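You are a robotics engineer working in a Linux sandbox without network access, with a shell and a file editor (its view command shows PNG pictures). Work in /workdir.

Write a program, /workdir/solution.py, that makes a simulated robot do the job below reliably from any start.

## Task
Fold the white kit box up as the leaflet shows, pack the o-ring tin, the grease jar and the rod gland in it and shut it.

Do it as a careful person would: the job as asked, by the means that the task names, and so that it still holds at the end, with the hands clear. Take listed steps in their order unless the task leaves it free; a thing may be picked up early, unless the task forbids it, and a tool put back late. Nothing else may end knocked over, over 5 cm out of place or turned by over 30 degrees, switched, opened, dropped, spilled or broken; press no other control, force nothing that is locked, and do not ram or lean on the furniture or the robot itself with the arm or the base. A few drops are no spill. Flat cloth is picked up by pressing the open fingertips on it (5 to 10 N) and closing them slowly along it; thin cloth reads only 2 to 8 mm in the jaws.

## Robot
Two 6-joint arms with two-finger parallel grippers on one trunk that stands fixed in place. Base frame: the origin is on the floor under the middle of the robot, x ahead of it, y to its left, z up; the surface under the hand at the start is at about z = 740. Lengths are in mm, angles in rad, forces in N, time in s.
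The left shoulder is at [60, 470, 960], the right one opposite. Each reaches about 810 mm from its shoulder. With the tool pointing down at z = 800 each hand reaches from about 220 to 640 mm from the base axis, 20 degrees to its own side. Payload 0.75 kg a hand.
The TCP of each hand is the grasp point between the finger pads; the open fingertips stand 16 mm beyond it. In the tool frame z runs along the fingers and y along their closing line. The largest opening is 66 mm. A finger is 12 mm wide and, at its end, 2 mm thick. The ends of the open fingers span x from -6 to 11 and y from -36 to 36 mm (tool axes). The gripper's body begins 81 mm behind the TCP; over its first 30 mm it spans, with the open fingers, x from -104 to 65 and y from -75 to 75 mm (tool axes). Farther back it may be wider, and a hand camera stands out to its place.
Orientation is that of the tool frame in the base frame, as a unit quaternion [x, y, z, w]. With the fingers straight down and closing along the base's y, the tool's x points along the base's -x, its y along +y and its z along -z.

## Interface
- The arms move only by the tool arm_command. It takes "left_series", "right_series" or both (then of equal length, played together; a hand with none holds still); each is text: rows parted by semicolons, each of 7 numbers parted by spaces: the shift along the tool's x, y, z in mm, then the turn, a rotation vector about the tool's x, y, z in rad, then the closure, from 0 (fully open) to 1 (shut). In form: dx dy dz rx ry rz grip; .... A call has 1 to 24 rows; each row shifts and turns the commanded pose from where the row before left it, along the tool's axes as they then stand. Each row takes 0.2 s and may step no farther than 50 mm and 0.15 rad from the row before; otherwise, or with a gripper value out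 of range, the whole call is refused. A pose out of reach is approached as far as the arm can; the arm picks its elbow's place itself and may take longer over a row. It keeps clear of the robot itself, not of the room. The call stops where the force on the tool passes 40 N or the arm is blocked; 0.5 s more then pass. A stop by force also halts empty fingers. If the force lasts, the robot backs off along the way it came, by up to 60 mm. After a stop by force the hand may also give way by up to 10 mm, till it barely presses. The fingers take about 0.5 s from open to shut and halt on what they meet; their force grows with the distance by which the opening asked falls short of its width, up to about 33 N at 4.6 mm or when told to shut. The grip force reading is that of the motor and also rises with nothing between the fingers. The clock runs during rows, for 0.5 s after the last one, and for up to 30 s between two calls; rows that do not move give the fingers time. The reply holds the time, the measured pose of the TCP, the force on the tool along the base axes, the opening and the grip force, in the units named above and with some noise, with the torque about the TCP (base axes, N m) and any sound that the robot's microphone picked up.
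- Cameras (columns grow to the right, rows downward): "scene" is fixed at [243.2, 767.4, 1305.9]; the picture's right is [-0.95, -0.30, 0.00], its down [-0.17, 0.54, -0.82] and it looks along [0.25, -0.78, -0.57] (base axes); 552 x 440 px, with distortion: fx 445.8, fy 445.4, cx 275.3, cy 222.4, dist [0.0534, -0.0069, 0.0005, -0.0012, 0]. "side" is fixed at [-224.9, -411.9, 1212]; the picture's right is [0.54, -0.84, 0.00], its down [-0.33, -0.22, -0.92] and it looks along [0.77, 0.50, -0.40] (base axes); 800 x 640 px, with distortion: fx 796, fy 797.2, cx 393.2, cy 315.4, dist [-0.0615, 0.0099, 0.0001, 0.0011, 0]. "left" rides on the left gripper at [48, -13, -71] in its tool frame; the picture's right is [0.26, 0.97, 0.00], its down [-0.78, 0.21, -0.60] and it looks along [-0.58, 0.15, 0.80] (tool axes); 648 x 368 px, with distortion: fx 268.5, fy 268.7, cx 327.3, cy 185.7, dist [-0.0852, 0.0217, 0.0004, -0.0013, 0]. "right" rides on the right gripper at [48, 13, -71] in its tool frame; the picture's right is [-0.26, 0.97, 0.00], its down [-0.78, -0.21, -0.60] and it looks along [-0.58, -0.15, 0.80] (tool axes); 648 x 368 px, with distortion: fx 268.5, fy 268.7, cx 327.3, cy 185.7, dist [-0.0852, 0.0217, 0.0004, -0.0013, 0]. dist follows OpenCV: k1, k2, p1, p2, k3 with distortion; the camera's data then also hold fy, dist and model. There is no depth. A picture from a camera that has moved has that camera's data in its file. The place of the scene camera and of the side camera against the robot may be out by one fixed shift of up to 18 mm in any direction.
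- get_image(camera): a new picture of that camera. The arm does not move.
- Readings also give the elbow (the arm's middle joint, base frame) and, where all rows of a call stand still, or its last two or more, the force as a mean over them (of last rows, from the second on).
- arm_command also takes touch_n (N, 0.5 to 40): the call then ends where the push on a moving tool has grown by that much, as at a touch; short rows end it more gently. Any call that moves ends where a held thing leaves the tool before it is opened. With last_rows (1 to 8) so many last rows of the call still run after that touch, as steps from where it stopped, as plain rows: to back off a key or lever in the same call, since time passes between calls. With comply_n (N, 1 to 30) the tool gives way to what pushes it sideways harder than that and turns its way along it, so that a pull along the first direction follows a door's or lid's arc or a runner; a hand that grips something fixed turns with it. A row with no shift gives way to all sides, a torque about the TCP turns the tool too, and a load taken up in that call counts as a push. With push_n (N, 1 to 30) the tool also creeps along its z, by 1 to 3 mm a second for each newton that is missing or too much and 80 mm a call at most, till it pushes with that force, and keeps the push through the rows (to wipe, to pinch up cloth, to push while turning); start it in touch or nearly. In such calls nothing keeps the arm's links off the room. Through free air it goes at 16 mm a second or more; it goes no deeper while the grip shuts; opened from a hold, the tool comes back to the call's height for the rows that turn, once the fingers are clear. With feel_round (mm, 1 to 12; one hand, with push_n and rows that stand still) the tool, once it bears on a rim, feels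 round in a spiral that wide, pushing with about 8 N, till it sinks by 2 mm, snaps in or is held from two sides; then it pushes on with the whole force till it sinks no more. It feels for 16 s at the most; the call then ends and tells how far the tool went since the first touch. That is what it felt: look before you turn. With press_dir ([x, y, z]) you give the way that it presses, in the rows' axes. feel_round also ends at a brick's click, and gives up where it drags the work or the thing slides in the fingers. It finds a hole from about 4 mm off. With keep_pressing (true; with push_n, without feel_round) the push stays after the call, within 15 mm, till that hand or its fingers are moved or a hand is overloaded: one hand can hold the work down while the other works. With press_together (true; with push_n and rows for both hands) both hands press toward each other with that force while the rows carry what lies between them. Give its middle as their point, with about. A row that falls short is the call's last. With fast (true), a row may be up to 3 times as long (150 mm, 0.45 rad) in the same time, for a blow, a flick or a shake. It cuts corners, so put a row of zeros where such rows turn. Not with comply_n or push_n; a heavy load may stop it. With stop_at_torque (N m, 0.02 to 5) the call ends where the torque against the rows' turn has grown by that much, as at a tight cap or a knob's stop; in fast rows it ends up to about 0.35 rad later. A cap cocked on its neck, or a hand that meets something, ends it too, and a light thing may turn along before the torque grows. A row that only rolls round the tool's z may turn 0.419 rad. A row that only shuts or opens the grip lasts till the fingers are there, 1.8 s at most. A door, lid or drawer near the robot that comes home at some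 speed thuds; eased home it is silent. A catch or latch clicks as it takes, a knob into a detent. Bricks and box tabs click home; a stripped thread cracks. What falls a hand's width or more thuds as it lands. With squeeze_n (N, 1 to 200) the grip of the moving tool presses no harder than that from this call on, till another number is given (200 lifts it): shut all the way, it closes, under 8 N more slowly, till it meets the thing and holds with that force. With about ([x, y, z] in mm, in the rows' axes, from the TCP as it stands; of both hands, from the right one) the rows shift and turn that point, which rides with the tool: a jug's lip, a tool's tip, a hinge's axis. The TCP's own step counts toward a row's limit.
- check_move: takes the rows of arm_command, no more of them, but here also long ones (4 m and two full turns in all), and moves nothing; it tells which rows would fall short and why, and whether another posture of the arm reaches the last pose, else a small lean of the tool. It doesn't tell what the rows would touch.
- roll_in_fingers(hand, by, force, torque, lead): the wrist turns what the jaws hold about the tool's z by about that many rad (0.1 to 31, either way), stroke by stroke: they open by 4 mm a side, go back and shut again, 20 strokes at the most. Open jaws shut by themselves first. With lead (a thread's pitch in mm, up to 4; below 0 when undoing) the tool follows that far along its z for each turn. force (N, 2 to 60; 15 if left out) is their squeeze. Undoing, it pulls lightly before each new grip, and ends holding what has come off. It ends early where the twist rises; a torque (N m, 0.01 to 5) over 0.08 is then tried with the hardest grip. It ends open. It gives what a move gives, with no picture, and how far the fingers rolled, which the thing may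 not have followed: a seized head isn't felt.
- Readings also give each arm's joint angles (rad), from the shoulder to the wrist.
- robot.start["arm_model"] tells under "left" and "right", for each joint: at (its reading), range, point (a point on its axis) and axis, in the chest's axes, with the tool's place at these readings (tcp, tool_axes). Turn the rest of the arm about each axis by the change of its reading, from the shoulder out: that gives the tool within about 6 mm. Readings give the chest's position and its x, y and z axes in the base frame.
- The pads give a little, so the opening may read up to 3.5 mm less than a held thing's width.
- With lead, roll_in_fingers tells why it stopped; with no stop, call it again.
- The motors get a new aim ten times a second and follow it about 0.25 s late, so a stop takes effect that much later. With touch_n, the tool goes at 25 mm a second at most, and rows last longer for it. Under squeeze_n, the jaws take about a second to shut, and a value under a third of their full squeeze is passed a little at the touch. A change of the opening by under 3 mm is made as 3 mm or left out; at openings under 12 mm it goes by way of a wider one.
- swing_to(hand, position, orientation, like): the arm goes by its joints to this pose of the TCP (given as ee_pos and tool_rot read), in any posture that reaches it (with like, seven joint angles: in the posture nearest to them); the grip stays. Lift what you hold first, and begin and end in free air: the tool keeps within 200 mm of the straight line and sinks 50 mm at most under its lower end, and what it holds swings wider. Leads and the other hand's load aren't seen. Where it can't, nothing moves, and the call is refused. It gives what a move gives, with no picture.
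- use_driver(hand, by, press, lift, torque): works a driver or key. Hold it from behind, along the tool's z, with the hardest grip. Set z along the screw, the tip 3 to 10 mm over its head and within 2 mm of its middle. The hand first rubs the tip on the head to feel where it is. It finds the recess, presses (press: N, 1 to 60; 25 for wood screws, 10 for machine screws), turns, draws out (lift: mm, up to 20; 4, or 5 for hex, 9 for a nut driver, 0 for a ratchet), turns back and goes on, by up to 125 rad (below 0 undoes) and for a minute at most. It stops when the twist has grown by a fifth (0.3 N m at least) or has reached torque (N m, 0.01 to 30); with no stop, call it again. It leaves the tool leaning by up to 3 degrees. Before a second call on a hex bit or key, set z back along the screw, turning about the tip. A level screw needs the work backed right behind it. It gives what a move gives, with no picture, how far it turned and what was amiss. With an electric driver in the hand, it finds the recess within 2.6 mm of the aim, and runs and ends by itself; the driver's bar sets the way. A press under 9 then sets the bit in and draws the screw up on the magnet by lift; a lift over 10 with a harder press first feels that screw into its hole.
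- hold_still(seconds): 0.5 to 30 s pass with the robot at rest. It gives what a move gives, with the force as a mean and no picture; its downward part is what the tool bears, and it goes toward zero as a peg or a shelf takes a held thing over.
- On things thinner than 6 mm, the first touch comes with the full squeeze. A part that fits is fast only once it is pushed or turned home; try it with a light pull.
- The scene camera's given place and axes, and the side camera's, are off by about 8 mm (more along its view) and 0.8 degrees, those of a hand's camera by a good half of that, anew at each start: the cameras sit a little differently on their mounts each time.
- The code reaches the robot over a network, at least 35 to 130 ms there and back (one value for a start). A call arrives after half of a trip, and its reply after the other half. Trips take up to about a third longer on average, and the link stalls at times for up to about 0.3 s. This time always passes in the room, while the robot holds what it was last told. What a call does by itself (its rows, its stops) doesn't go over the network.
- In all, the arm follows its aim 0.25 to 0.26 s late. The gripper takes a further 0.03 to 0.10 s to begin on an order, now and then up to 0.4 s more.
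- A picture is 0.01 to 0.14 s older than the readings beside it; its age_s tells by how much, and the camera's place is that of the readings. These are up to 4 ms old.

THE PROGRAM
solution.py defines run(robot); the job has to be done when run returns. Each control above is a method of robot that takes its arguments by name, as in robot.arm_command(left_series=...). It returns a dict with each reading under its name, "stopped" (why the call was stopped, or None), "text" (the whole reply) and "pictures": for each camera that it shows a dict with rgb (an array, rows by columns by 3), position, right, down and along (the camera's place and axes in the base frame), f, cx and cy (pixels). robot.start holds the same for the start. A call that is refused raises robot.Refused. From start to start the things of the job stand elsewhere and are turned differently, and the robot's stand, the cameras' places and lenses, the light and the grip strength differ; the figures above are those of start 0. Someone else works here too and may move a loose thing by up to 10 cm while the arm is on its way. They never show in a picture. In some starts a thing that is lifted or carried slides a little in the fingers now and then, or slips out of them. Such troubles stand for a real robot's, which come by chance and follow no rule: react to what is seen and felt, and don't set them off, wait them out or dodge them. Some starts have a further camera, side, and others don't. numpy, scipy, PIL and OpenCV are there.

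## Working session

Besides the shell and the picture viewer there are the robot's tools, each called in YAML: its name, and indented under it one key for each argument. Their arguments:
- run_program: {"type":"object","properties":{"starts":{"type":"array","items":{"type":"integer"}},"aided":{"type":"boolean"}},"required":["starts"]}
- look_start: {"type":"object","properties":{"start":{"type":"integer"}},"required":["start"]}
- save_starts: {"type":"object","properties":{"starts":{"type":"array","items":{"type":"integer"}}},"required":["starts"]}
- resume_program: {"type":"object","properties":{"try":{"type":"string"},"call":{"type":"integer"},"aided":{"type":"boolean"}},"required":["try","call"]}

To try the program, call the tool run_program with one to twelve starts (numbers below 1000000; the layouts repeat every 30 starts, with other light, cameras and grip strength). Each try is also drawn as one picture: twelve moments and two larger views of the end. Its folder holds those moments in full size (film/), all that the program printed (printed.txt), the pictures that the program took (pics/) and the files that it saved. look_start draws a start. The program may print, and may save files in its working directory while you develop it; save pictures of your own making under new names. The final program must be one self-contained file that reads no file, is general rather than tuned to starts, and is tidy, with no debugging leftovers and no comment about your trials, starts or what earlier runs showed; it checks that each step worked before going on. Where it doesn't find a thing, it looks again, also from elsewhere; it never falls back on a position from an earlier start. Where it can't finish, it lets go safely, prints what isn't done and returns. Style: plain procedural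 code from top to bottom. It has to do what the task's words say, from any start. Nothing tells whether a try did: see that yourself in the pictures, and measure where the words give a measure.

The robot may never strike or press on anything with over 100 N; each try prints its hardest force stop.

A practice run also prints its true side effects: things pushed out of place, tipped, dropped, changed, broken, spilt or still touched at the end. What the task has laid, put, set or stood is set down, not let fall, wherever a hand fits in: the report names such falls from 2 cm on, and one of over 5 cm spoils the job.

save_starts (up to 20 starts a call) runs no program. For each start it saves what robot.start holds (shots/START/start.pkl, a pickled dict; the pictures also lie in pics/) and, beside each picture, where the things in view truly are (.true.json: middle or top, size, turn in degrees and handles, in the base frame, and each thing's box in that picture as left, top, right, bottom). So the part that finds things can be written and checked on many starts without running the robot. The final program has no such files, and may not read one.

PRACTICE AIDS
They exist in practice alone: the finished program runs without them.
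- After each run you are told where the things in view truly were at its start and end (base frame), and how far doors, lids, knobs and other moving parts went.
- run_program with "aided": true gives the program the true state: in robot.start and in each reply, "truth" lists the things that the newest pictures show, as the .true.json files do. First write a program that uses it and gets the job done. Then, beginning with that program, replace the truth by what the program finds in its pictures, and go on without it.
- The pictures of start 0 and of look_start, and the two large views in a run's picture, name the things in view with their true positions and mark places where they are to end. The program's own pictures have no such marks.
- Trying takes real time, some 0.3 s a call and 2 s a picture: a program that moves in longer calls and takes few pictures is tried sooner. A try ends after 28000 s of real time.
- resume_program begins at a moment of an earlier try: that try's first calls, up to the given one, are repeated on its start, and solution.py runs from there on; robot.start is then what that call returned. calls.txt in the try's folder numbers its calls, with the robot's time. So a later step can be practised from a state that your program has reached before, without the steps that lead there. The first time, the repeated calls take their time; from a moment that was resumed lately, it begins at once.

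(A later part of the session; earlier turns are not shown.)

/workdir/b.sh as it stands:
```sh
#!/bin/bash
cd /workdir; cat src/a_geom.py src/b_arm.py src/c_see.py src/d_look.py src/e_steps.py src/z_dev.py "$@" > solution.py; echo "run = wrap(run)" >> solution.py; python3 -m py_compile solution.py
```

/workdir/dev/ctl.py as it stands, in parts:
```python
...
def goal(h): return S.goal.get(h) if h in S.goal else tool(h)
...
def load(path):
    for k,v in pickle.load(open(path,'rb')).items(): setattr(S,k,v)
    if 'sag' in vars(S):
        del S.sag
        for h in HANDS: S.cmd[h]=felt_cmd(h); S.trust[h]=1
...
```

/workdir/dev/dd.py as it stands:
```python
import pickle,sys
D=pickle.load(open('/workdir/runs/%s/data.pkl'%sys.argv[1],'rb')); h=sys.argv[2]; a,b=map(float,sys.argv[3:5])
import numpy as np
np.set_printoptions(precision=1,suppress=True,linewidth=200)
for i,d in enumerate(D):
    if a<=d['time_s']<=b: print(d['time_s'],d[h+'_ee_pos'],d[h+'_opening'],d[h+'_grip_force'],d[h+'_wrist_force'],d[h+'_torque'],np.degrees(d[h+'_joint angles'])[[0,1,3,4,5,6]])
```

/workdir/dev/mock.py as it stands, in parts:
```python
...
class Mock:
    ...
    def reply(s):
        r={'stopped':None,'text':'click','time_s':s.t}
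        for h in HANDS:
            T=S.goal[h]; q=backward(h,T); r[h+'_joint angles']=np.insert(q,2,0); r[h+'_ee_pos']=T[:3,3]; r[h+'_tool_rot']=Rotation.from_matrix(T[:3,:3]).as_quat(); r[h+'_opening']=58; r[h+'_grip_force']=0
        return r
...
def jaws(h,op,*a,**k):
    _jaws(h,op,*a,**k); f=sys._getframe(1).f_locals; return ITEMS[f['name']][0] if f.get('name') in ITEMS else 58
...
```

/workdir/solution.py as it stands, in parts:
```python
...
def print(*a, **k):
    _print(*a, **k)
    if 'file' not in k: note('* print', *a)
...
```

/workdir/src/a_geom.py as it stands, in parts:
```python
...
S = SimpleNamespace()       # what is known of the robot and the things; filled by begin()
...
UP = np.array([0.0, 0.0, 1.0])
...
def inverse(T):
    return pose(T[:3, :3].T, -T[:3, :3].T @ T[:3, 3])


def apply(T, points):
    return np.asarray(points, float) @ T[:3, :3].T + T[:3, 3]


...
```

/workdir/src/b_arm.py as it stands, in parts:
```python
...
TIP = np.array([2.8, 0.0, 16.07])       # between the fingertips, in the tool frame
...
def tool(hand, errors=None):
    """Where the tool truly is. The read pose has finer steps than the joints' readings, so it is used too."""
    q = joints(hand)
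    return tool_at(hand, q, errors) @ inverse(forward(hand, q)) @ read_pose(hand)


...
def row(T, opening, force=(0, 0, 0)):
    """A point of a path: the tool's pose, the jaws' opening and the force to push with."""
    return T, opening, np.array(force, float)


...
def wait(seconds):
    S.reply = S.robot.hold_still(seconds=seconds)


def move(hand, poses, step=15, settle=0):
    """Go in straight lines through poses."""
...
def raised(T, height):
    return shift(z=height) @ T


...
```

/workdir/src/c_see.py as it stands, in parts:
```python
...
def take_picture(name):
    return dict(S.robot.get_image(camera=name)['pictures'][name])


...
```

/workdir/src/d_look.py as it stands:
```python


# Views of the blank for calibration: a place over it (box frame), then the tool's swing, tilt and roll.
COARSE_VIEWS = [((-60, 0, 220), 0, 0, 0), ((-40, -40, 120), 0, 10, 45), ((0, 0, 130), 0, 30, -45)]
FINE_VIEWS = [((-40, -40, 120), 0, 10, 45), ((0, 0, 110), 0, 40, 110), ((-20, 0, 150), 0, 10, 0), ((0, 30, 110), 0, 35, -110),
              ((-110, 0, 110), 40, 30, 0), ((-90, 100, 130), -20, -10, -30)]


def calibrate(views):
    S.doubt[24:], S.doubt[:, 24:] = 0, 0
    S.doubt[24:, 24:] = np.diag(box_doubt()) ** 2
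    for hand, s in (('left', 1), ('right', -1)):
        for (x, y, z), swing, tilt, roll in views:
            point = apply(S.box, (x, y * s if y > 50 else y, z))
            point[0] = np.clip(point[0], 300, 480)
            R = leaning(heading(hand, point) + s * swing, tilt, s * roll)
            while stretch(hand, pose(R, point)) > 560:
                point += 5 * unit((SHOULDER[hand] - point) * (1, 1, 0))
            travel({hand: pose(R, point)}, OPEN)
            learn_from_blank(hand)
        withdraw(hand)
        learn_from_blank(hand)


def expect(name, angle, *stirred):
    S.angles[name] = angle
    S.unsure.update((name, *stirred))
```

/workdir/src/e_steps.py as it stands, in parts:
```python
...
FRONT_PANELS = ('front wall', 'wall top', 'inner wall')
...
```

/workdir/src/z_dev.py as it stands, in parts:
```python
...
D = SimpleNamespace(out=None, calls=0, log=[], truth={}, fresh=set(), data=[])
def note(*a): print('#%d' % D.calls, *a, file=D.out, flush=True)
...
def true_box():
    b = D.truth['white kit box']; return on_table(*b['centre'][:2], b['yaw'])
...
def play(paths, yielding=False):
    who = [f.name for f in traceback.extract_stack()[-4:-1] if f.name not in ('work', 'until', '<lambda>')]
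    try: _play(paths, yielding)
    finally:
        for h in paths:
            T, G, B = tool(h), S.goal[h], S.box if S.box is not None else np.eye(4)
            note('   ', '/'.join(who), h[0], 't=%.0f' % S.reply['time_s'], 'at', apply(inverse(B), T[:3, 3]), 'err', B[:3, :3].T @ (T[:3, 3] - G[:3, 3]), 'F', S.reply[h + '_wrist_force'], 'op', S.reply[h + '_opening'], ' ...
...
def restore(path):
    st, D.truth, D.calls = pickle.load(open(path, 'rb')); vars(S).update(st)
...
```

```bash
cd /workdir; cat dev/x1.py; ls runs/057_start21 runs/057_start21/film | head -40; ls v | tail -20; ls start0/pics shots/0 shots/0/*
```

```text
def seen_error(tag, hand):
    picture = take_picture(hand); take_picture('scene'); cv2.imwrite('s%03d_%s.png' % (D.calls, tag), picture['rgb'][..., ::-1])
    blue = cv2.GaussianBlur(picture['rgb'][..., 2].astype(np.float32), (0, 0), 0.7)
    light = np.where(finger_mask(picture, S.mount[hand], S.reply[hand + '_opening']), np.nan, blue / np.percentile(blue, 92))
    T = inverse(S.box) @ tool(hand)
    cam, info, n = fit_blank(picture, light, T @ S.mount[hand], np.diag([30.] * 3 + [.2] * 3) ** 2, (20, 12, 8, 4, 3, 3))
    U = cam @ inverse(S.mount[hand]); w = S.reply[hand + '_opening']
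    tips = lambda T: np.array([min([apply(T, TIP + (x, s * w / 2, 0)) for x in (-4.9, 4.9)], key=lambda p: p[2]) for s in (1, -1)])
    note('*', tag, 'believed', tips(T)[:, ::2].ravel(), 'box', D.truth['white kit box']['centre'], D.truth['white kit box']['tilt'], S.reply[hand + '_wrist_force'],'w', w, S.reply[hand + '_grip_force'], 'side', D.truth[side(-1)]['now'])
def run(robot):
    S.robot, S.reply = robot, robot.start; restore('/workdir/runs/055_start21/fine.pkl'); D.cams = ['scene']; hand = 'right'
    crease = hinge((-SIDE_X, -60), (-1, 0), (0, 1), 24, 4)
    def levering(angle, z, down, opening):
        R = astride(crease, 2.8 - angle)
        return row(pose(R, crease.point - 4.5 * crease.outward + (CARD + z) * UP - finger_corner(crease, R, -29)), opening, -down * UP)
    come_down(hand, S.box @ levering(0, 12, 0, OPEN)[0], OPEN)
    for k in range(1):
        seen_error('hover', hand)
        work(hand, [levering(0, z, down, OPEN) for z, down in ((7, 0), (3, 0), (0, 0), (0, 2), (0, 4))]); seen_error('down', hand)
        jaws(hand, 58, 2); seen_error('close', hand)
        work(hand, [levering(0, 0, down, 58) for down in (8, 14, 14)]); seen_error('press', hand)
        jaws(hand, 42, squeeze_n=11); seen_error('pinch', hand)
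        for a in (3, 6, 9, 11, 13, 15, 17, 19, 22, 25, 28, 31):
            work(hand, [levering(a, 0, 14, 42)], yielding=True); seen_error('a%d' % a, hand)
        w = S.reply[hand + '_opening']
        work(hand, [levering(31, z, down, w + 1) for z, down in ((0, 6), (0, 0), (5, 0), (12, 0))], yielding=True)
        jaws(hand, OPEN, 1, squeeze_n=200); seen_error('off', hand); S.box = true_box()
        move(hand, [S.box @ levering(0, 14, 0, OPEN)[0]])
runs/057_start21:
calls.txt
data.pkl
film
film.png
log.pkl
log.txt
pics
printed.txt
s148_hover.png
s151_down.png
s154_close.png
s157_press.png
s160_pinch.png
s163_a3.png
s166_a6.png
s169_a9.png
s172_a11.png
s175_a13.png
s178_a15.png
s181_a17.png
s184_a19.png
s187_a22.png
s190_a25.png
s193_a28.png
s196_a31.png
s200_off.png
solution.py

runs/057_start21/film:
00_209s.png
01_215s.png
02_216s.png
03_223s.png
04_226s.png
05_228s.png
06_229s.png
07_232s.png
08_234s.png
09_236s.png
a.png
b.png
kin.pkl
lay0.png
lay1.png
leaf.png
m.png
rv_left.png
rv_right.png
scenes0.png
scenes1.png
top_raw.png
shots/0/start.pkl

shots/0:
pics
start.pkl

shots/0/pics:
000_left.json
000_left.png
000_left.true.json
000_right.json
000_right.png
000_right.true.json
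000_scene.json
000_scene.png
000_scene.true.json
000_side.json
000_side.png
000_side.true.json

start0/pics:
000_left.json
000_left.png
000_right.json
000_right.png
000_scene.json
000_scene.png
000_side.json
000_side.png
```

View /workdir/start0/pics/000_scene.png

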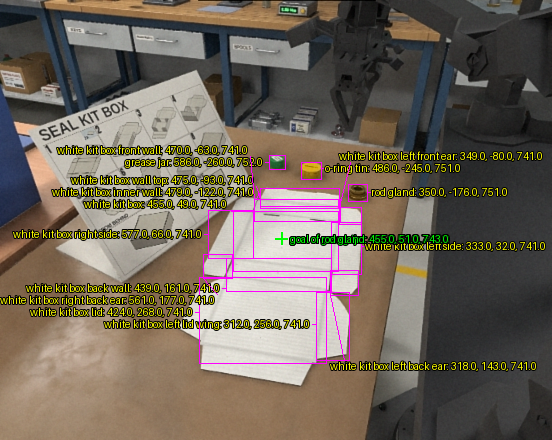

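```bash
cd /workdir; grep -E "\* " runs/057_start21/log.txt | sed 's/  */ /g' | cut -c1-200; sed -n '/^def lift_edge/,/^def fold_over/p' runs/049_start0/solution.py
```

```text
#148 * hover believed [-154.1 14.7 -88.4 17.9] box [437.0, 45.0, 742.0] 0 [3.1, 3.4, 4.7] w 66.0 0.1 side 0.1
#151 * down believed [-154.7 1. -89. 4. ] box [437.0, 45.0, 742.0] 0 [-7.4, -12.2, 12.5] w 66.0 0.0 side 0.1
#154 * close believed [-152. 0.7 -93.9 3.2] box [436.0, 45.0, 741.0] 0 [-5.4, -9.3, 14.6] w 58.3 1.5 side 0.1
#157 * press believed [-151.8 0.6 -93.7 3.1] box [436.0, 45.0, 741.0] 0 [0.6, -3.1, 27.1] w 58.3 1.2 side 0.1
#160 * pinch believed [-151.5 0.8 -97.8 3. ] box [435.0, 45.0, 742.0] 0 [-3.5, -7.7, 26.9] w 53.9 9.6 side 0.1
#163 * a3 believed [-151.2 3.4 -97.8 3.1] box [435.0, 45.0, 742.0] 0 [-10.9, -13.7, 26.1] w 53.5 9.7 side 2.9
#166 * a6 believed [-151.2 6.4 -98. 3.2] box [435.0, 45.0, 742.0] 0 [-12.7, -15.3, 23.9] w 53.5 9.7 side 6.2
#169 * a9 believed [-150.9 8.9 -97.8 3.2] box [435.0, 45.0, 741.0] 0 [-11.2, -12.5, 23.3] w 53.5 9.1 side 8.9
#172 * a11 believed [-150.4 11.1 -97.7 3.3] box [435.0, 45.0, 741.0] 0 [-14.0, -15.2, 24.3] w 53.4 9.1 side 11.3
#175 * a13 believed [-149.9 13.1 -97.7 3.5] box [435.0, 45.0, 741.0] 0 [-12.3, -10.7, 22.9] w 53.2 10.2 side 13.2
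#178 * a15 believed [-149.5 14.6 -98. 3.5] box [436.0, 45.0, 741.0] 0 [-13.0, -13.7, 22.4] w 52.9 8.8 side 14.9
#181 * a17 believed [-149. 16.5 -98.4 3.8] box [436.0, 45.0, 741.0] 0 [-11.0, -11.0, 23.2] w 52.4 8.8 side 16.3
#184 * a19 believed [-139.9 15.5 -100.5 4.1] box [434.0, 44.0, 742.0] 0 [-8.5, -8.2, 18.4] w 41.1 0.0 side 1.0
#187 * a22 believed [-139.4 17. -100.5 4. ] box [434.0, 44.0, 742.0] 0 [-8.1, -8.4, 17.9] w 41.2 0.1 side 1.0
#190 * a25 believed [-138.6 19.1 -100.5 4.1] box [434.0, 44.0, 742.0] 0 [-8.3, -8.1, 18.0] w 41.1 0.0 side 1.0
#193 * a28 believed [-137.7 21.6 -100.4 4.5] box [434.0, 44.0, 742.0] 0 [-8.7, -6.8, 17.4] w 41.1 0.1 side 1.0
#196 * a31 believed [-136.4 23.5 -100.3 4.7] box [434.0, 44.0, 742.0] 0 [-9.8, -8.0, 17.8] w 40.8 0.0 side 1.0
#200 * off believed [-147.6 42.7 -89.9 11.7] box [434.0, 44.0, 741.0] 0 [13.8, 15.2, -8.8] w 65.7 0.1 side 1.0
#201 * end sim 241 real 34 Sun Dec 27 09:31:11 2026
def lift_edge(hand, crease):
    """Catch the cut edge of a flat side with a fingertip and lever it up, so that it stays off the table."""
    lean = 8
    come_down(hand, S.box @ outer_tip(crease, WALL + 9, 12, lean)[0], OPEN)
    path = [outer_tip(crease, WALL + 9, z, lean, 0, -down) for z, down in ((8, 0), (4, 0), (1, 0), (0, 0), (0, 2), (0, 4))]
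    path += [outer_tip(crease, WALL + gap, 0, lean, 3, -4) for gap in (7, 4, 2, 0)]
    work(hand, path + [outer_tip(crease, WALL, 0, lean, push, -3) for push in (6, 8, 8)], 0.3)
    T = inverse(S.box) @ tool(hand)
    tip = T[:3, 3] + outer_corner(crease, T[:3, :3], OPEN) - crease.point
    radius = tip @ crease.outward
    if abs(radius - WALL) > 7:
        raise Failed('the fingertip missed the edge')

    def swung(angle, push, lift):
        c, s = polar(angle)
        return outer_tip(crease, radius * c, tip[2] + radius * s, lean, push * c + lift * s, lift * c - push * s)

    path = [swung(0, 8, -2), swung(0, 8, 0)]
    work(hand, path + [swung(a, 8, 2.5 * min(1, a / 15)) for a in (0.3, 1, 2.5, 5, *np.linspace(9, 48, 8))], 0.3)
    wait(2)
    work(hand, smooth([swung(48, 4, 0), outer_tip(crease, radius + 10, radius * 0.6, lean),
                       outer_tip(crease, radius + 10, 12, 12)], 10), 0.3)


def fold_over(hand, crease, angle, weight):
```

```bash
cd /workdir; grep -l -i click runs/*/printed.txt runs/*/log.txt runs/*/calls.txt 2>/dev/null | tr '\n' ' '; echo; grep -n -E "#3[4-9][0-9] " runs/055_start9/log.txt | sed 's/  */ /g' | cut -c1-210 | head -70
```

```text
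runs/035_start26/log.txt 
268:#340 * truth look [361.0, 32.0, 741.0] 1.0 0 fw=40 wt=49 rs=88 rfe=90 ls=89 lbe=90 lfe=90 o(428,-270,751|0) g(560,-263,752|0) r(335,-263,751|0)
269:#341 hold_down/come_down/travel l t=602 at [ 3.8 47. 121.6] err [ 1. -1. 1.6] F [-7.9, 9.4, 3.6] op 0.0 d 424
270:#343 hold_down/come_down/move l t=604 at [ 0.7 49.4 27.4] err [-2.1 1.4 -0.3] F [-5.7, 7.2, 5.9] op 0.0 d 418
271:#344 roll_inner_wall/hold_floor/hold_down l t=606 at [ 3.2 47. 17.1] err [ 0.4 -1. -0.5] F [0.8, -0.4, 18.3] op 0.0 d 419
272:#345 fold_front_wall/roll_inner_wall/travel r t=610 at [ -0.9 -193.8 122.7] err [-0.3 -0.6 -1.3] F [0.8, 1.9, 5.7] op 65.7 d 367
273:#346 fold_front_wall/roll_inner_wall/move r t=611 at [ -0.5 -193.4 81.9] err [ 0.1 -0.2 -0.1] F [2.0, 2.0, 6.1] op 65.7 d 360
274:#347 fold_front_wall/roll_inner_wall r t=616 at [ 0. -85.3 63. ] err [ 0.6 -0.9 -0.1] F [-7.3, -11.7, 6.9] op 65.7 d 432
275:#347 fold_front_wall/roll_inner_wall l t=616 at [ 2.8 47.6 17.1] err [ 0. -0.4 -0.6] F [6.5, -7.5, 9.2] op 0.0 d 419
276:#348 fold_front_wall/roll_inner_wall r t=619 at [ 0.3 -73.2 46.8] err [ 0.9 -0.3 -0.1] F [-6.6, -12.9, 8.0] op 50.7 d 467
277:#348 fold_front_wall/roll_inner_wall l t=619 at [ 2.7 47.8 17.1] err [-0.1 -0.2 -0.6] F [11.0, -11.6, 8.5] op 0.0 d 419
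278:#349 fold_front_wall/roll_inner_wall r t=622 at [ -1.9 -69.7 20.7] err [-1.3 2.9 -0.6] F [-3.8, -4.3, 5.6] op 35.1 d 501
279:#349 * saved low
280:#350 roll_inner_wall/seat_tabs r t=623 at [ -2.5 -71.6 20.8] err [-1.9 3.1 -0.5] F [10.9, 21.8, -10.7] op 35.5 d 499
281:#351 seat 26 27.0 5.6
282:#352 roll_inner_wall/seat_tabs r t=625 at [ -3.5 -73.1 20.7] err [-2.9 4.1 -3.6] F [10.8, 24.5, -6.0] op 26.8 d 497
283:#353 seat 21 22.4 9.0
284:#354 >> ['stopped in row 2 (right hand): the held thing left the tool; the commanded pose is now the measured one']
285:#354 roll_inner_wall/seat_tabs r t=629 at [ -0.8 -79.7 26.6] err [0. 0. 0.] F [3.4, 3.9, 0.7] op 21.3 d 495
286:#355 seat 17 17.5 0.3
287:#356 roll_inner_wall/seat_tabs r t=631 at [ -1.9 -80.3 26.4] err [-1.3 0.9 -2.9] F [7.5, 15.0, -9.1] op 17.7 d 494
288:#357 seat 13 14.8 9.6
289:#358 roll_inner_wall/seat_tabs r t=634 at [ -2.4 -82.5 26.7] err [-1.8 0.7 -2.6] F [9.6, 16.5, 0.0] op 14.6 d 492
290:#359 >> ['stopped in row 3 (right hand): the held thing left the tool; the commanded pose is now the measured one']
291:#359 * print rolling the front wall: stopped in row 3 (right hand): the held thing left the tool; the commanded pose is now the measured one; trying again
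292:#360 fold_tray/let_go l t=637 at [ 4.3 42.3 32.1] err [ 3.8 -6. 14.5] F [2.1, -0.6, -7.6] op 0.0 d 417
293:#361 >> ['stopped in row 2 (right hand): the held thing left the tool; the commanded pose is now the measured one']
294:#361 let_go/move l t=638 at [ 6.5 42.9 39.6] err [0. 0. 0.] F [-7.7, 9.2, 5.0] op 0.0 d 416
295:#361 * print drawing back: stopped in row 2 (right hand): the held thing left the tool; the commanded pose is now the measured one
296:#362 fold_tray/let_go l t=639 at [ 6.5 42.6 39.4] err [ 0. -0.3 -0.2] F [-8.6, 8.6, 4.9] op 0.0 d 416
297:#363 >> ['stopped in row 2 (right hand): the held thing left the tool; the commanded pose is now the measured one']
298:#363 let_go/move l t=640 at [ 1.4 50.5 38.2] err [0. 0. 0.] F [-2.0, 1.9, -0.1] op 0.0 d 412
299:#363 * print drawing back: stopped in row 2 (right hand): the held thing left the tool; the commanded pose is now the measured one
300:#364 >> ['stopped in row 1 (right hand): the held thing left the tool; the commanded pose is now the measured one']
301:#364 fold_tray/let_go l t=642 at [ 1.5 49.7 38.8] err [0. 0. 0.] F [-1.6, 0.9, 0.3] op 0.0 d 411
302:#365 >> ['stopped in row 1 (right hand): the held thing left the tool; the commanded pose is now the measured one']
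303:#365 let_go/move l t=642 at [ 0. 53.3 39.6] err [0. 0. 0.] F [-5.2, 6.7, 4.1] op 0.0 d 410
304:#365 * print drawing back: stopped in row 1 (right hand): the held thing left the tool; the commanded pose is now the measured one
305:#368 * truth look [358.0, 28.0, 741.0] 1.0 0 fw=90 wt=70 iw=109 rs=90 rbe=90 rfe=90 ls=90 lbe=90 lfe=90 o(428,-270,751|0) g(560,-263,752|0) r(335,-263,751|0)
306:#369 hold_down/come_down/travel l t=644 at [ 3.6 45.7 116. ] err [ 0.8 -2.3 -4. ] F [0.2, 0.5, -8.3] op 0.0 d 425
307:#371 hold_down/come_down/move l t=646 at [ 1.7 48.1 28.5] err [-1.1 0. 0.8] F [-1.8, 1.7, 5.9] op 0.0 d 419
308:#372 roll_inner_wall/hold_floor/hold_down l t=648 at [ 2.5 47.3 16.8] err [-0.3 -0.7 -0.9] F [3.0, -2.9, 16.8] op 0.0 d 419
309:#373 fold_front_wall/roll_inner_wall/travel r t=650 at [ -2.1 -194.5 122.5] err [-1.5 -1.3 -1.5] F [11.1, 9.8, -3.4] op 65.9 d 363
310:#374 fold_front_wall/roll_inner_wall/move r t=652 at [ -1.6 -193.6 83.2] err [-1. -0.5 1.1] F [2.9, 3.7, 6.3] op 65.9 d 355
311:#375 fold_front_wall/roll_inner_wall r t=657 at [ -2.3 -86.4 59.7] err [-1.7 -2. -3.4] F [-7.0, -10.5, 4.4] op 65.9 d 424
312:#375 fold_front_wall/roll_inner_wall l t=657 at [ 2.1 48.2 16.9] err [-3.5 -1.4 -0.8] F [6.9, -9.8, 9.9] op 0.0 d 419
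313:#376 fold_front_wall/roll_inner_wall r t=659 at [ -1.2 -76.8 42.4] err [-0.6 -3.9 -4.4] F [-8.3, -14.8, 5.3] op 49.8 d 459
314:#376 fold_front_wall/roll_inner_wall l t=659 at [ 2. 48.6 16.8] err [-3.6 -1. -0.9] F [6.0, -8.9, 10.4] op 0.0 d 419
315:#377 fold_front_wall/roll_inner_wall r t=662 at [ -0.5 -69.2 33.2] err [ 0.1 3.4 11.9] F [-12.2, -15.7, 21.2] op 40.5 d 493
316:#377 * saved low
317:#378 roll_inner_wall/seat_tabs r t=663 at [ -0.5 -69.6 32.8] err [ 0.1 5.1 11.5] F [7.6, 16.5, 1.3] op 40.1 d 491
318:#379 seat 26 40.1 27.0
319:#380 roll_inner_wall/seat_tabs r t=666 at [ -0.6 -69.7 32.9] err [-0. 7.5 8.6] F [10.9, 22.5, -2.8] op 40.3 d 489
320:#381 seat 21 40.3 26.7
321:#382 roll_inner_wall/seat_tabs r t=668 at [ -1.5 -71.2 32.8] err [-0.9 8. 5.5] F [11.0, 26.0, -7.1] op 40.3 d 488
322:#383 seat 17 40.3 26.6
323:#384 roll_inner_wall/seat_tabs r t=670 at [ -3.2 -72.9 32.7] err [-2.6 8.3 3.4] F [9.6, 25.7, -9.7] op 40.3 d 486
324:#385 seat 13 40.3 27.0
325:#386 roll_inner_wall/seat_tabs r t=672 at [ -3.3 -73.7 32.7] err [-2.7 9.5 3.4] F [12.3, 28.4, -9.4] op 40.3 d 484
326:#387 seat 9 40.3 26.7
327:#388 seat shut 42.4 8.9
328:#389 roll_inner_wall/seat_tabs r t=677 at [ -5.1 -74.5 24.8] err [-4.5 8.7 2.5] F [3.4, 15.1, 11.7] op 41.8 d 484
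329:#390 seat down 38.2 32.1 0
330:#392 roll_inner_wall/seat_tabs r t=681 at [ -3. -73.3 22.6] err [-2.4 -1.1 1.3] F [-12.2, -20.0, 8.3] op 37.4 d 493
331:#393 roll_inner_wall/seat_tabs r t=682 at [ -2.9 -73.3 22.5] err [-2.3 1.4 1.2] F [9.1, 18.8, -5.7] op 37.6 d 491
332:#394 seat 26 37.4 32.5
333:#395 roll_inner_wall/seat_tabs r t=684 at [ -3.2 -73.6 22.7] err [-2.6 3.6 -1.6] F [11.7, 25.1, -10.5] op 37.6 d 489
334:#396 seat 21 37.4 32.7
335:#397 roll_inner_wall/seat_tabs r t=686 at [ -4.5 -75.7 22.7] err [-3.9 3.5 -4.6] F [6.1, 18.8, -15.1] op 37.4 d 488
336:#398 seat 17 37.4 32.8
337:#399 roll_inner_wall/seat_tabs r t=688 at [ -4.7 -76.3 22.9] err [-4.1 4.9 -6.4] F [9.2, 24.0, -16.5] op 37.4 d 486
```

```bash
cd /workdir; grep -n -i -B14 -A6 click runs/035_start26/log.txt | sed 's/  */ /g' | cut -c1-200 | head -60; for r in runs/0{29,30,31,32,33,34,35,36,37}_start26; do echo $r; grep -i -o -E "wt=[0-9]+ iw=[0-9]+|wall top[^,;]*|inner wall[^,;]*" $r/log.txt | tail -3 | tr '\n' '|'; echo; done
```

```text
8-#230 r t=486.2 box [ 0.3 -73.5 20.1] err [0. 0. 0.] F [0.4, 0.6, 0.0] op 26.5 d 485
9- * 28 [('fw', 88.9), ('wt', 96.6), ('iw', 63.3)] sum 248.8 [338.0, 29.0, 741.0] 0 26.5 7.9 [ 0.9 -73.5 3.9]
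10-#232 r t=487.9 box [ 1.6 -74.2 27.7] err [2.2 2.4 6.4] F [9.3, 15.8, -8.7] op 25.2 d 482
11- * 24 [('fw', 88.9), ('wt', 92.8), ('iw', 68.6)] sum 250.3 [340.0, 29.0, 749.0] 0 25.2 10.2 [ 2.3 -74. 11.4]
12-#234 r t=489.5 box [ 1.4 -75.7 28.4] err [2. 2.9 7.1] F [9.0, 17.4, -6.6] op 21.3 d 480
13- * 20 [('fw', 88.8), ('wt', 82.9), ('iw', 83.3)] sum 255.0 [339.0, 29.0, 746.0] 2 21.3 8.1 [ 2. -75.5 12.1]
14-#236 r t=491.7 box [ 2. -77.2 29.1] err [2.6 3.4 7.8] F [6.9, 10.6, -7.4] op 17.9 d 479
15- * 16 [('fw', 89.0), ('wt', 76.8), ('iw', 92.7)] sum 258.5 [340.0, 29.0, 746.0] 3 17.9 12.9 [ 2.7 -77. 12.8]
16-#238 r t=493.3 box [ 2.4 -78.2 30. ] err [3. 4.2 8.7] F [6.1, 11.6, -7.1] op 14.0 d 477
17- * 12.5 [('fw', 89.4), ('wt', 71.1), ('iw', 102.9)] sum 263.4 [341.0, 30.0, 746.0] 3 14.0 8.5 [ 3.2 -77.9 13.7]
18- >> ['stopped in row 2 (right hand): the held thing left the tool; the commanded pose is now the measured one']
19-#240 stopped r t=494.8 box [ 1.4 -80.2 28.7] err [2. 3.9 7.4] F [0.5, 1.6, 0.1] op 12.0 d 476
20-#240 r t=494.8 box [ 1.4 -80.2 28.7] err [0. 0. 0.] F [0.5, 1.6, 0.1] op 12.0 d 477
21- * 9 [('fw', 89.6), ('wt', 79.2), ('iw', 99.9)] sum 268.7 [340.0, 31.0, 741.0] 0 12.0 0.0 [ 2.1 -80. 12.4]
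22: >> ['heard: click, click'] 8.3 26.5
23- * shut [('fw', 89.7), ('wt', 80.4), ('iw', 100.0)] sum 270.1 [340.0, 31.0, 742.0] 0 8.3 26.5 [ 2.1 -80.1 12.3]
24- >> [] 8.6 16.4
25- * open 6 [('fw', 89.7), ('wt', 80.4), ('iw', 100.0)] sum 270.1 [340.0, 31.0, 742.0] 0 8.6 16.4 [ 2. -80.2 12.2]
26- >> [] 8.6 11.7
27- * open 9 [('fw', 89.5), ('wt', 81.3), ('iw', 97.8)] sum 268.6 [340.0, 31.0, 742.0] 0 8.6 11.7 [ 2. -80.2 12.2]
28- >> [] 13.0 0.2
runs/029_start26
wt=46 iw=112|wt=46 iw=122|wt=46 iw=122|
runs/030_start26
wt=62 iw=117|wt=70 iw=105|wt=61 iw=107|
runs/031_start26
wt=46 iw=112|
runs/032_start26

runs/033_start26
wt=98 iw=59|wt=96 iw=63|wt=96 iw=59|
runs/034_start26
wt=71 iw=109|
runs/035_start26

runs/036_start26
wt=84 iw=97|wt=84 iw=97|wt=84 iw=97|
runs/037_start26
wt=82 iw=97|wt=83 iw=97|wt=83 iw=96|
```

```bash
cd /workdir; python3 - <<'E'
import json
t=json.load(open('shots/0/pics/000_scene.true.json'))
for x in (t if isinstance(t,list) else t['things']):
    if any(k in x['name'] for k in ('front wall','wall top','inner wall')) or x['name']=='white kit box': print(x)
E
for n in 31 32 33 34 35; do echo "--- $n"; diff <(cat runs/0$((n-1))_start26/solution.py) runs/0${n}_start26/solution.py | grep '^>' | tail -22 | cut -c1-220; done 2>/dev/null | tail -70
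```

```text
{'name': 'white kit box', 'centre': [455.0, 49.0, 741.0], 'size': [193.0, 173.0, 3.0], 'yaw': 8.0, 'tilt': 0, 'foot_top_z': [740.0, 743.0], 'box': [233, 211, 338, 271]}
{'name': 'white kit box inner wall', 'centre': [479.0, -122.0, 741.0], 'handles': [[481.0, -140.0, 741.0]], 'moves': 'turns', 'axis': [-0.99, -0.14, 0.0], 'pivot': [475.0, -96.0, 741.0], 'now': -0.0, 'shut_open': [90.0, 0.0], 'box': [260, 188, 339, 206]}
{'name': 'white kit box wall top', 'centre': [475.0, -93.0, 741.0], 'moves': 'turns', 'axis': [-0.99, -0.14, 0.0], 'pivot': [474.0, -89.0, 741.0], 'now': -0.0, 'shut_open': [90.0, 0.0], 'box': [260, 199, 338, 208]}
{'name': 'white kit box front wall', 'centre': [470.0, -63.0, 741.0], 'moves': 'turns', 'axis': [-0.99, -0.14, 0.0], 'pivot': [467.0, -37.0, 741.0], 'now': -0.0, 'shut_open': [90.0, 0.0], 'box': [254, 199, 340, 221]}
--- 31
> def fine(tag):
>     snap('side'); snap('left'); log('   *',tag,[(''.join(w[0] for w in n.split()),S.truth[n]['now']) for n in('right side','left side','right front ear','left front ear','front wall','wall top','inner wall')],S.truth['
>         T=inv(boxT())@tool(h); T[1,3]=-63; T[2,3]=25
>         act(h,seg([here(h),(T,.6,Z3)],3)+[(T,.6,Z3)]*2); see(); log(inv(boxT())@tool(h))
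>         p=np.array([62,-83,0]); at=lambda z,F=0:(H(Rz(-25),p-Rz(-25)@p)@flank(62,-82,z),1.,-F*UP)
>         approach('left',boxT()@at(72)[0],1.); fine('over')
>         for P in([at(z) for z in(68,64,61,59)]+[at(57,3),at(56,6),at(55.6,8)],[at(55.6,f) for f in(11,14,17,20)]):
>             act('left',P+[P[-1]]*2,'press'); fine('pressed')
>         for op in(20,16,13,10,6,0):
>             T[1,3]=-88+max(op,9)/2; act(h,[(T,1-op/66,Z3)]*4,'close'); fine(op)
>         wait(5); fine('wait')
>         jaws(h,.7); fine('open'); act('left',[at(z) for z in(58,62,70,80)]); fine('up')
--- 32
>     act(h,seg([here(h),at(fw0,0,97,.3),at(fw0,0,37,.3)],15)+[at(fw0,0,37,g) for g in(.6,1,1,1)],'grip'); look('gripped',('side',))
>     act(h,[at(fw0+(70-fw0)*t,0,37,1.,-12*t) for t in(.25,.5,.75,1)]+[at(70,42*t,37,1.,-12) for t in np.linspace(0,1,8)],'bend',.3); look('bent',('side',))
>     act(h,[at(70-45*t,42+55*t,37,1.,-12+9*t) for t in np.linspace(0,1,9)],'bend',.3); wait(3); look('held',('side',))
>     act(h,[at(25+(43-25)*t,97-47*t,37,1.) for t in np.linspace(0,1,6)]+[at(43,50,37,.4)]*3+seg([at(43,50,37,.4),at(43,50,97,.4)],15),'let go'); look('broken',('side','scene'))
> def roll():
>     h='right'; f=Flap((0,-86.6),(0,-1),(1,0),12,112,0)
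>     def at(r,z,lean,op,F=Z3): R=f.ori(lean); return H(R,f.o+f.n*r+UP*z-R@[2.8,-f.side*op/2,16.07]),1-op/66,F
>     act(h,seg([here(h),at(70,115,20,66),at(70,78,20,66)],20),'to'); follow('left')
>     k=[at(70,78,20,66),at(20,78,20,66,-1*f.n),at(-15,72,20,66,-2*f.n-UP),at(-38,60,22,64,-1*f.n-2*UP)]
>     act(h,seg(k,6),'over',.3); look('over',('side',))
>     k=[k[-1],at(-43,50,20,57,-3*UP),at(-41,36,12,49,-4*UP)]
>     act(h,seg(k,3),'down',.3); look('down',('side',h)); save('down')
>     k=[k[-1],at(-33,24,5,38,-4*UP),at(-22,16,0,25,-3*UP)]
>     act(h,seg(k,3)+[k[-1]]*2,'down'); look('low',('side',h)); retreat('left'); save('low')
>     jaws(h,1.); look('shut',('side',h)); jaws(h,.55); look('open',('side',))
>         load('/workdir/runs/008_start26/cal.pkl'); travel('left',ready('left')); travel('right',ready('right')); see()
>         place(435,40,0,(0,-120),(0,200))
>         crease('right',Flap((-96.5,-20),(-1,0),(0,1),20,53),'left side',hold3((35,10),-10,-36,115),8,over=12); save('near')
>         place(345,30,0,(0,-120),(0,200)); save('placed')
>         crease('left',Flap((96.5,40),(1,0),(0,-1),38,53),'right side',hold3((-35,10),-11,34,17),8,over=10); save('sides')
>         for s,e in((-1,1),(1,1),(1,-1),(-1,-1)): ear(s,e)
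>         save('ears'); tip_tray(-1,-1); save('tipped'); front(); break_top(); save('broken'); roll()
--- 33
>         load('/workdir/runs/032_start26/sides.pkl')
>         for s,e in((-1,1),(1,1),(1,-1),(-1,-1)): ear(s,e,t0=-10)
--- 34
> def fine(tag):
>     snap('side'); t=S.truth; log('   *',tag,[(''.join(w[0] for w in n.split()),t[n]['now']) for n in('front wall','wall top','inner wall')],'sum %.1f'%sum(t[n]['now'] for n in('front wall','wall top','inner wall')),t['
>         load('/workdir/runs/033_start26/low.pkl'); h='right'; f=Flap((0,-86.6),(0,-1),(1,0),12,112,0)
>         def at(r,z,lean,op,F=Z3): R=f.ori(lean); return H(R,f.o+f.n*r+UP*z-R@[2.8,-f.side*op/2,16.07]),1-op/66,F
>         k=[here(h),at(-30,14,0,33,-2*UP),at(-31,5,0,34,-3*UP)]
>         act(h,seg(k,3)+[k[-1]]*2,'lower'); fine('lower')
>         T=at(-14,5,0,25)[0]; act(h,[(T,.62,Z3)]*3); fine('half')
>         jaws(h,1.,6); fine('shut')
>         p=app(T,[2.8,0,16])
>         for a in(3,6,9):
>             R=Rx(a); act(h,[(H(R,p-R@p+UP*a*.3)@T,1.,Z3)]*3,'rock'); jaws(h,1.,3); fine('rock %d'%a)
>             if S.r[h+'_opening']<11: break
>         act(h,[(H(np.eye(3),[0,-8,0])@T,1.,Z3)]*3,'back'); fine('back'); look('',('right',))
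>         jaws(h,.6); fine('open')
--- 35
>     snap('left'); t=S.truth; log('   *',tag,[(''.join(w[0] for w in n.split()),t[n]['now']) for n in('front wall','wall top','inner wall')],'sum %.1f'%sum(t[n]['now'] for n in('front wall','wall top','inner wall')),t['
>         act(h,seg(k,3)+[k[-1]]*2,'lower')
>         approach('left',boxT()@H(Ry(32)@Rx(-37)@Rz(-172)@DOWN,[43,-19,55]),0.); fine('lower'); save('lower')
>         for op in(28,24,20,16,12.5,9):
>             act(h,[at(2-op,5,0,op)]*4); fine(op)
>         jaws(h,1.,6); fine('shut'); 
>         for op in(6,9,12,15,18):
>             jaws(h,1-op/66,4); fine('open %d'%op)
```

```bash
cd /workdir; head -8 runs/035_start26/log.txt | cut -c1-200; sed -n 28,40p runs/035_start26/log.txt | cut -c1-200; echo; sed -n '/^def run/,$p' runs/035_start26/solution.py | cut -c1-240 | head -24; echo; sed -n '/^def run/,$p' runs/036_start26/solution.py | cut -c1-200 | head; head -8 runs/036_start26/calls.txt | cut -c1-100; cat runs/034_start26/log.txt | cut -c1-170 | grep '\*'
```

```text
#226 lower r t=478.9 box [ -1.1 -74.9  20.2] err [-0.5 -2.3 -1.1] F [-7.9, -14.9, 10.6] op 33.8 d 485
#227  l t=483.1 box [ 44.5 -16.4 118.6] err [ 1.5  2.6 -1.4] F [-14.9, 12.7, 3.7] op 66.0 d 519
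#228  l t=484.7 box [ 43.1 -17.1  51.8] err [ 0.1  1.9 -3.2] F [-12.7, 11.5, 5.5] op 66.0 d 518
   * lower [('fw', 88.6), ('wt', 96.4), ('iw', 55.0)] sum 240.0 [338.0, 26.0, 741.0] 0 33.8 1.9 [  0.2 -73.4   4. ]
saved lower at call 229
   >> ['stopped in row 3 (right hand): the held thing left the tool; the commanded pose is now the measured one']
#230 stopped r t=486.2 box [  0.3 -73.5  20.1] err [ 0.9  1.1 -1.2] F [0.4, 0.6, 0.0] op 26.5 d 484
#230  r t=486.2 box [  0.3 -73.5  20.1] err [0. 0. 0.] F [0.4, 0.6, 0.0] op 26.5 d 485
   >> [] 13.0 0.2
   * open 12 [('fw', 89.5), ('wt', 81.5), ('iw', 97.7)] sum 268.7 [340.0, 31.0, 742.0] 0 13.0 0.2 [  1.9 -80.3  12.1]
   >> [] 16.1 0.1
   * open 15 [('fw', 89.5), ('wt', 81.5), ('iw', 97.7)] sum 268.7 [340.0, 31.0, 742.0] 0 16.1 0.1 [  1.9 -80.3  12.1]
   >> [] 19.0 0.2
   * open 18 [('fw', 89.5), ('wt', 81.5), ('iw', 97.7)] sum 268.7 [340.0, 31.0, 742.0] 0 19.0 0.2 [  1.9 -80.3  12.1]

def run(robot):
    init(robot)
    try:
        load('/workdir/runs/033_start26/low.pkl'); h='right'; f=Flap((0,-86.6),(0,-1),(1,0),12,112,0)
        def at(r,z,lean,op,F=Z3): R=f.ori(lean); return H(R,f.o+f.n*r+UP*z-R@[2.8,-f.side*op/2,16.07]),1-op/66,F
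        k=[here(h),at(-30,14,0,33,-2*UP),at(-31,5,0,34,-3*UP)]
        act(h,seg(k,3)+[k[-1]]*2,'lower')
        approach('left',boxT()@H(Ry(32)@Rx(-37)@Rz(-172)@DOWN,[43,-19,55]),0.); fine('lower'); save('lower')
        for op in(28,24,20,16,12.5,9):
            act(h,[at(2-op,5,0,op)]*4); fine(op)
        jaws(h,1.,6); fine('shut'); 
        for op in(6,9,12,15,18):
            jaws(h,1-op/66,4); fine('open %d'%op)
    finally: dump()

def run(robot):
    init(robot)
    try:
        load('/workdir/runs/035_start26/lower.pkl'); S.calls=252; resync(); jaws('right',.5)
        move('left',lifted(goal('left'),80)); retreat('left'); retreat('right'); see('front'); look('',HANDS); save('front')
        back_up(); save('back')
        bw=S.truth['back wall']['now']; travel('left',H(ori(-90,30),[330,330,1020])); grip_wall('right',0,12); save('held')
        bend('left',lambda t:wing_pose(1,t,bw,1,20,37,272),152,86); save('wing1')
        bw=S.truth['back wall']['now']
        bend('left',lambda t:wing_pose(-1,t,bw,-1,15,37,272),152,86); save('wing2')
1 2.1 s arm_command
2 4.7 s arm_command
3 4.9 s get_image
4 7.5 s arm_command
5 7.7 s get_image
6 10.8 s arm_command
7 10.9 s get_image
8 15.3 s arm_command
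   * lower [('fw', 88.7), ('wt', 96.0), ('iw', 56.9)] sum 241.6 [338.0, 28.0, 741.0] 0 34.3 0.0 [  0.6 -72.5   4. ]
   * half [('fw', 88.9), ('wt', 94.8), ('iw', 65.8)] sum 249.5 [337.0, 22.0, 741.0] 0 26.0 7.7 [ -0.5 -81.1   4. ]
   * shut [('fw', 89.9), ('wt', 71.0), ('iw', 109.2)] sum 270.1 [338.0, 29.0, 742.0] 0 8.3 20.6 [  0.5 -82.5   4.2]
   * rock 3 [('fw', 89.9), ('wt', 71.1), ('iw', 109.0)] sum 270.0 [337.0, 24.0, 745.0] 2 8.3 21.1 [ -0.9 -86.7   4.8]
   * back [('fw', 89.9), ('wt', 71.4), ('iw', 108.8)] sum 270.1 [337.0, 17.0, 743.0] 0 8.3 21.2 [ -0.5 -94.7   5. ]
   * open [('fw', 88.2), ('wt', 70.4), ('iw', 89.7)] sum 248.3 [338.0, 8.0, 742.0] 0 26.8 0.7 [ -0.4 -94.6   5.1]
```

```bash
cd /workdir; python3 dev/dd.py 055_start9 right 621 650 | cut -c1-200; sed -n 349,368p runs/055_start9/calls.txt | tr '\n' '|' | cut -c1-900
```

```text
621.9 [360.2, -39.0, 762.2] 35.1 0.9 [-3.8, -4.3, 5.6] [-0.22, 0.27, -0.1] [ 58.6  45.2  79.6 -12.1  49.1  67.3]
622.9 [359.6, -40.9, 762.3] 35.5 2.5 [10.9, 21.8, -10.7] [-0.32, 0.25, -0.16] [ 58.6  44.7  80.6 -12.4  48.3  67.5]
624.3 [359.4, -41.7, 762.3] 27.0 5.6 [5.5, 12.7, -3.5] [0.43, -0.26, 0.09] [ 58.5  44.7  80.7 -12.2  48.5  67.2]
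625.3 [358.6, -42.5, 762.2] 26.8 5.6 [10.8, 24.5, -6.0] [-0.3, 0.01, -0.05] [ 58.5  44.5  80.9 -11.9  48.5  67.1]
626.8 [358.5, -44.1, 762.5] 22.4 9.0 [9.4, 20.7, -4.9] [-0.28, 0.04, -0.08] [ 58.4  44.4  81.1 -12.1  48.5  67.1]
628.8 [361.5, -49.0, 768.1] 21.3 0.0 [3.4, 3.9, 0.7] [-0.19, 0.22, -0.07] [ 57.9  43.3  82.1 -12.4  48.5  67. ]
630.2 [360.8, -48.5, 767.9] 17.5 0.3 [-1.7, -0.4, -0.1] [0.07, -0.14, 0.05] [ 57.9  43.3  82.1 -11.9  48.5  66.7]
631.3 [360.4, -49.7, 767.9] 17.7 1.1 [7.5, 15.0, -9.1] [0.42, -0.22, 0.06] [ 57.9  43.3  82.1 -11.9  48.9  66.6]
632.5 [359.9, -51.1, 768.3] 14.8 9.6 [5.7, 11.4, -0.9] [0.27, -0.23, 0.09] [ 57.9  43.1  82.4 -11.9  49.   66.5]
633.5 [359.9, -51.9, 768.2] 14.6 8.5 [9.6, 16.5, 0.0] [-0.2, 0.3, -0.13] [ 57.8  42.9  82.7 -12.   48.7  66.6]
635.4 [361.6, -53.8, 768.1] 8.6 12.2 [2.6, 3.7, 0.8] [-0.14, 0.25, -0.05] [ 57.7  42.8  83.  -12.6  48.5  66.8]
636.7 [361.5, -53.9, 768.0] 12.5 0.0 [-0.7, -1.7, 0.1] [-0.05, 0.1, -0.09] [ 57.6  42.8  83.  -12.4  48.5  66.7]
637.7 [361.9, -53.9, 768.2] 12.5 0.1 [1.6, 3.7, 0.5] [-0.17, 0.17, -0.09] [ 57.7  42.8  83.  -12.7  48.5  67.1]
638.7 [361.5, -54.3, 768.1] 12.5 0.1 [-0.5, -2.7, 0.3] [-0.01, 0.06, -0.05] [ 57.6  42.8  83.  -12.4  48.6  66.9]
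640.2 [362.0, -53.5, 768.2] 10.3 3.8 [1.4, 3.4, 0.8] [-0.21, 0.06, 0.01] [ 57.7  42.8  83.  -12.6  48.3  67.1]
641.5 [361.9, -54.2, 768.3] 11.2 0.0 [2.6, 3.9, 0.7] [-0.18, 0.17, -0.08] [ 57.7  42.8  83.  -12.8  48.6  67.3]
642.4 [361.6, -55.2, 768.6] 12.5 0.0 [2.6, 2.3, 1.5] [-0.11, 0.12, -0.06] [ 57.7  42.8  83.  -12.8  48.9  67.5]
644.2 [361.6, -55.2, 768.6] 10.1 5.1 [2.7, 3.6, 0.4] [-0.06, 0.18, -0.09] [ 57.8  42.8  83.  -12.9  48.9  67.5]
645.9 [361.6, -55.2, 768.6] 10.1 5.4 [3.0, 2.1, -0.2] [-0.05, 0.14, -0.05] [ 57.8  42.8  83.  -12.9  48.8  67.6]
648.1 [361.5, -55.2, 768.5] 10.1 5.1 [2.0, 2.4, 0.4] [-0.32, 0.16, -0.1] [ 57.8  42.8  83.  -13.   48.8  67.6]
349 621.9 s arm_command|350 622.9 s arm_command|351 624.3 s arm_command|352 625.3 s arm_command|353 626.8 s arm_command|354 628.8 s arm_command|355 630.2 s arm_command|356 631.3 s arm_command|357 632.5 s arm_command|358 633.5 s arm_command|359 635.4 s arm_command|360 636.7 s arm_command|361 637.7 s arm_command|362 638.7 s arm_command|363 640.2 s arm_command|364 641.5 s arm_command|365 642.4 s arm_command|366 642.5 s get_image|367 642.6 s get_image|368 642.8 s get_image|
```

```bash
cd /workdir; cat > dev/x2.py <<'E'
def fine(tag):
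    D.fresh=set(); take_picture('scene')
    if 'inner wall' not in D.fresh or 'wall top' not in D.fresh: take_picture('left')
    t=D.truth; a=[t[n]['now'] for n in FRONT_PANELS]
    y=-86.6+52.9*-np.cos(np.radians(a[0]))-6.9*np.cos(np.radians(a[0]+a[1]))-53.8*np.cos(np.radians(sum(a)))
    note('*', tag, a, 'yend %.1f'%y, t['white kit box']['centre'], t['white kit box']['tilt'], 'op', S.reply['right_opening'], S.reply['right_grip_force'], 'tip', apply(inverse(true_box())@tool('right'), TIP), 'clicks', S.clicks, [n for n in FRONT_PANELS if n not in D.fresh])
def tj(*a, **k):
    try: jaws('right', *a, **k)
    except Failed as e: pass
def run(robot):
    S.robot, S.reply = robot, robot.start; restore('/workdir/runs/055_start9/low.pkl'); D.cams = ['scene']
    move('left', [raised(S.goal['left'], 40)]); fine('low')
    for sq in (7, 9, 11, 13, 16, 20):
        tj(0, 10, squeeze_n=sq); fine('sq %d' % sq)
        if S.reply['right_opening'] < 10.5: break
    wait(3); fine('wait')
    for sq in (8, 5, 4, 3, 2, 1):
        tj(0, 10, squeeze_n=sq); fine('sq %d' % sq)
    tj(0, 10, squeeze_n=8); fine('sq 8')
    T = S.goal['right']
    for f in (4, 8, 12, 16):
        play({'right': [row(T, 0, -f * UP)] * 5}, True); fine('down %d' % f)
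    play({'right': [row(T, 0)] * 2}, True)
    tj(0, 5, squeeze_n=200); fine('hard')
    tj(33); fine('open')
E
./b.sh src/y_truth.py dev/x2.py
```

```text
(no output)
```

resume_program:
  try: "055_start9"
  call: 349
  aided: true

```text
start 9: the program ran to its end; ended at 674 s after 43 calls; force stops 0; side effects: kit box is still touched; kit box front is still touched; kit box inner is still touched; picture: runs/058_start9/film.png
truly, at the start (base frame, mm): white kit box middle [426.0, 88.0, 741.0], turned 15.0 degrees; o-ring tin middle [428.0, -270.0, 751.0], turned 169.0 degrees; white kit box inside top [426.0, 89.0, 743.0], turned 15.0 degrees; grease jar middle [597.0, -193.0, 752.0], turned -136.0 degrees; rod gland middle [559.0, -109.0, 751.0], turned -141.0 degrees; white kit box left side middle [307.0, 56.0, 741.0], turned to 0.0 degrees (shut 90.0, open 0.0); white kit box left front ear middle [337.0, -53.0, 741.0], turned to -0.0 degrees (shut 90.0, open 0.0); white kit box left back ear middle [278.0, 165.0, 741.0], turned to 0.0 degrees (shut 90.0, open 0.0); white kit box inner wall middle [471.0, -79.0, 741.0], turned to -0.0 degrees (shut 90.0, open 0.0); white kit box wall top middle [463.0, -50.0, 741.0], turned to -0.0 degrees (shut 90.0, open 0.0); white kit box front wall middle [456.0, -22.0, 741.0], turned to -0.0 degrees (shut 90.0, open 0.0); white kit box back wall middle [397.0, 197.0, 741.0], turned to -0.0 degrees (shut 90.0, open 0.0); white kit box left lid wing middle [259.0, 276.0, 741.0], turned to 0.0 degrees (shut 90.0, open 0.0); white kit box right side middle [545.0, 120.0, 741.0], turned to 0.0 degrees (shut 90.0, open 0.0); white kit box lid middle [369.0, 302.0, 741.0], turned to 0.0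 degrees (shut 90.0, open 0.0); white kit box right front ear middle [574.0, 11.0, 741.0], turned to -0.0 degrees (shut 90.0, open 0.0)
truly, at the end (base frame, mm): white kit box middle [362.0, 33.0, 742.0], turned 1.0 degrees; o-ring tin middle [428.0, -270.0, 751.0], turned 169.0 degrees; white kit box inside top [362.0, 35.0, 743.0], turned 1.0 degrees; grease jar middle [560.0, -263.0, 752.0], turned -141.0 degrees; rod gland middle [335.0, -263.0, 751.0], turned -81.0 degrees; white kit box inner wall middle [363.0, -37.0, 774.0], turned to 84.9 degrees (shut 90.0, open 0.0); white kit box front wall middle [364.0, -55.0, 768.0], turned to 87.5 degrees (shut 90.0, open 0.0); white kit box wall top middle [364.0, -53.0, 796.0], turned to 68.5 degrees (shut 90.0, open 0.0); white kit box left front ear middle [297.0, -52.0, 768.0], turned to 89.5 degrees (shut 90.0, open 0.0); white kit box right front ear middle [431.0, -49.0, 768.0], turned to 89.5 degrees (shut 90.0, open 0.0); white kit box right back ear middle [427.0, 118.0, 769.0], turned to 89.9 degrees (shut 90.0, open 0.0); white kit box left back ear middle [293.0, 115.0, 769.0], turned to 89.8 degrees (shut 90.0, open 0.0); white kit box back wall middle [359.0, 146.0, 742.0], turned to -0.5 degrees (shut 90.0, open 0.0); white kit box right side middle [458.0, 35.0, 769.0], turned to 90.1 degrees (shut 90.0, open 0.0); white kit box left side middle [265.0, 31.0, 769.0], turned to 90.0 degrees (shut 90.0, open 0.0); white kit box lid middle [357.0, 254.0, 742.0], turned to -0.0 degrees (shut 90.0, open 0.0)
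truly, parts that move: white kit box left side turns from 90 (shut) to 0 (open) degrees: 0 at the start, 0 to 159.5 on the way, 90 at the end; white kit box left front ear turns from 90 (shut) to 0 (open) degrees: -0 at the start, -73.4 to 156.8 on the way, 89.5 at the end; white kit box left back ear turns from 90 (shut) to 0 (open) degrees: 0 at the start, -73.3 to 156.7 on the way, 89.8 at the end; white kit box inner wall turns from 90 (shut) to 0 (open) degrees: -0 at the start, -0.1 to 109.3 on the way, 84.9 at the end; white kit box wall top turns from 90 (shut) to 0 (open) degrees: -0 at the start, -0.3 to 98.4 on the way, 68.5 at the end; white kit box front wall turns from 90 (shut) to 0 (open) degrees: -0 at the start, -0.2 to 90.5 on the way, 87.5 at the end; white kit box back wall turns from 90 (shut) to 0 (open) degrees: -0 at the start, -2.7 to 0.2 on the way, -0.5 at the end; white kit box left lid wing turns from 90 (shut) to 0 (open) degrees: 0 at the start, 0 to 0.5 on the way, 0.4 at the end
```

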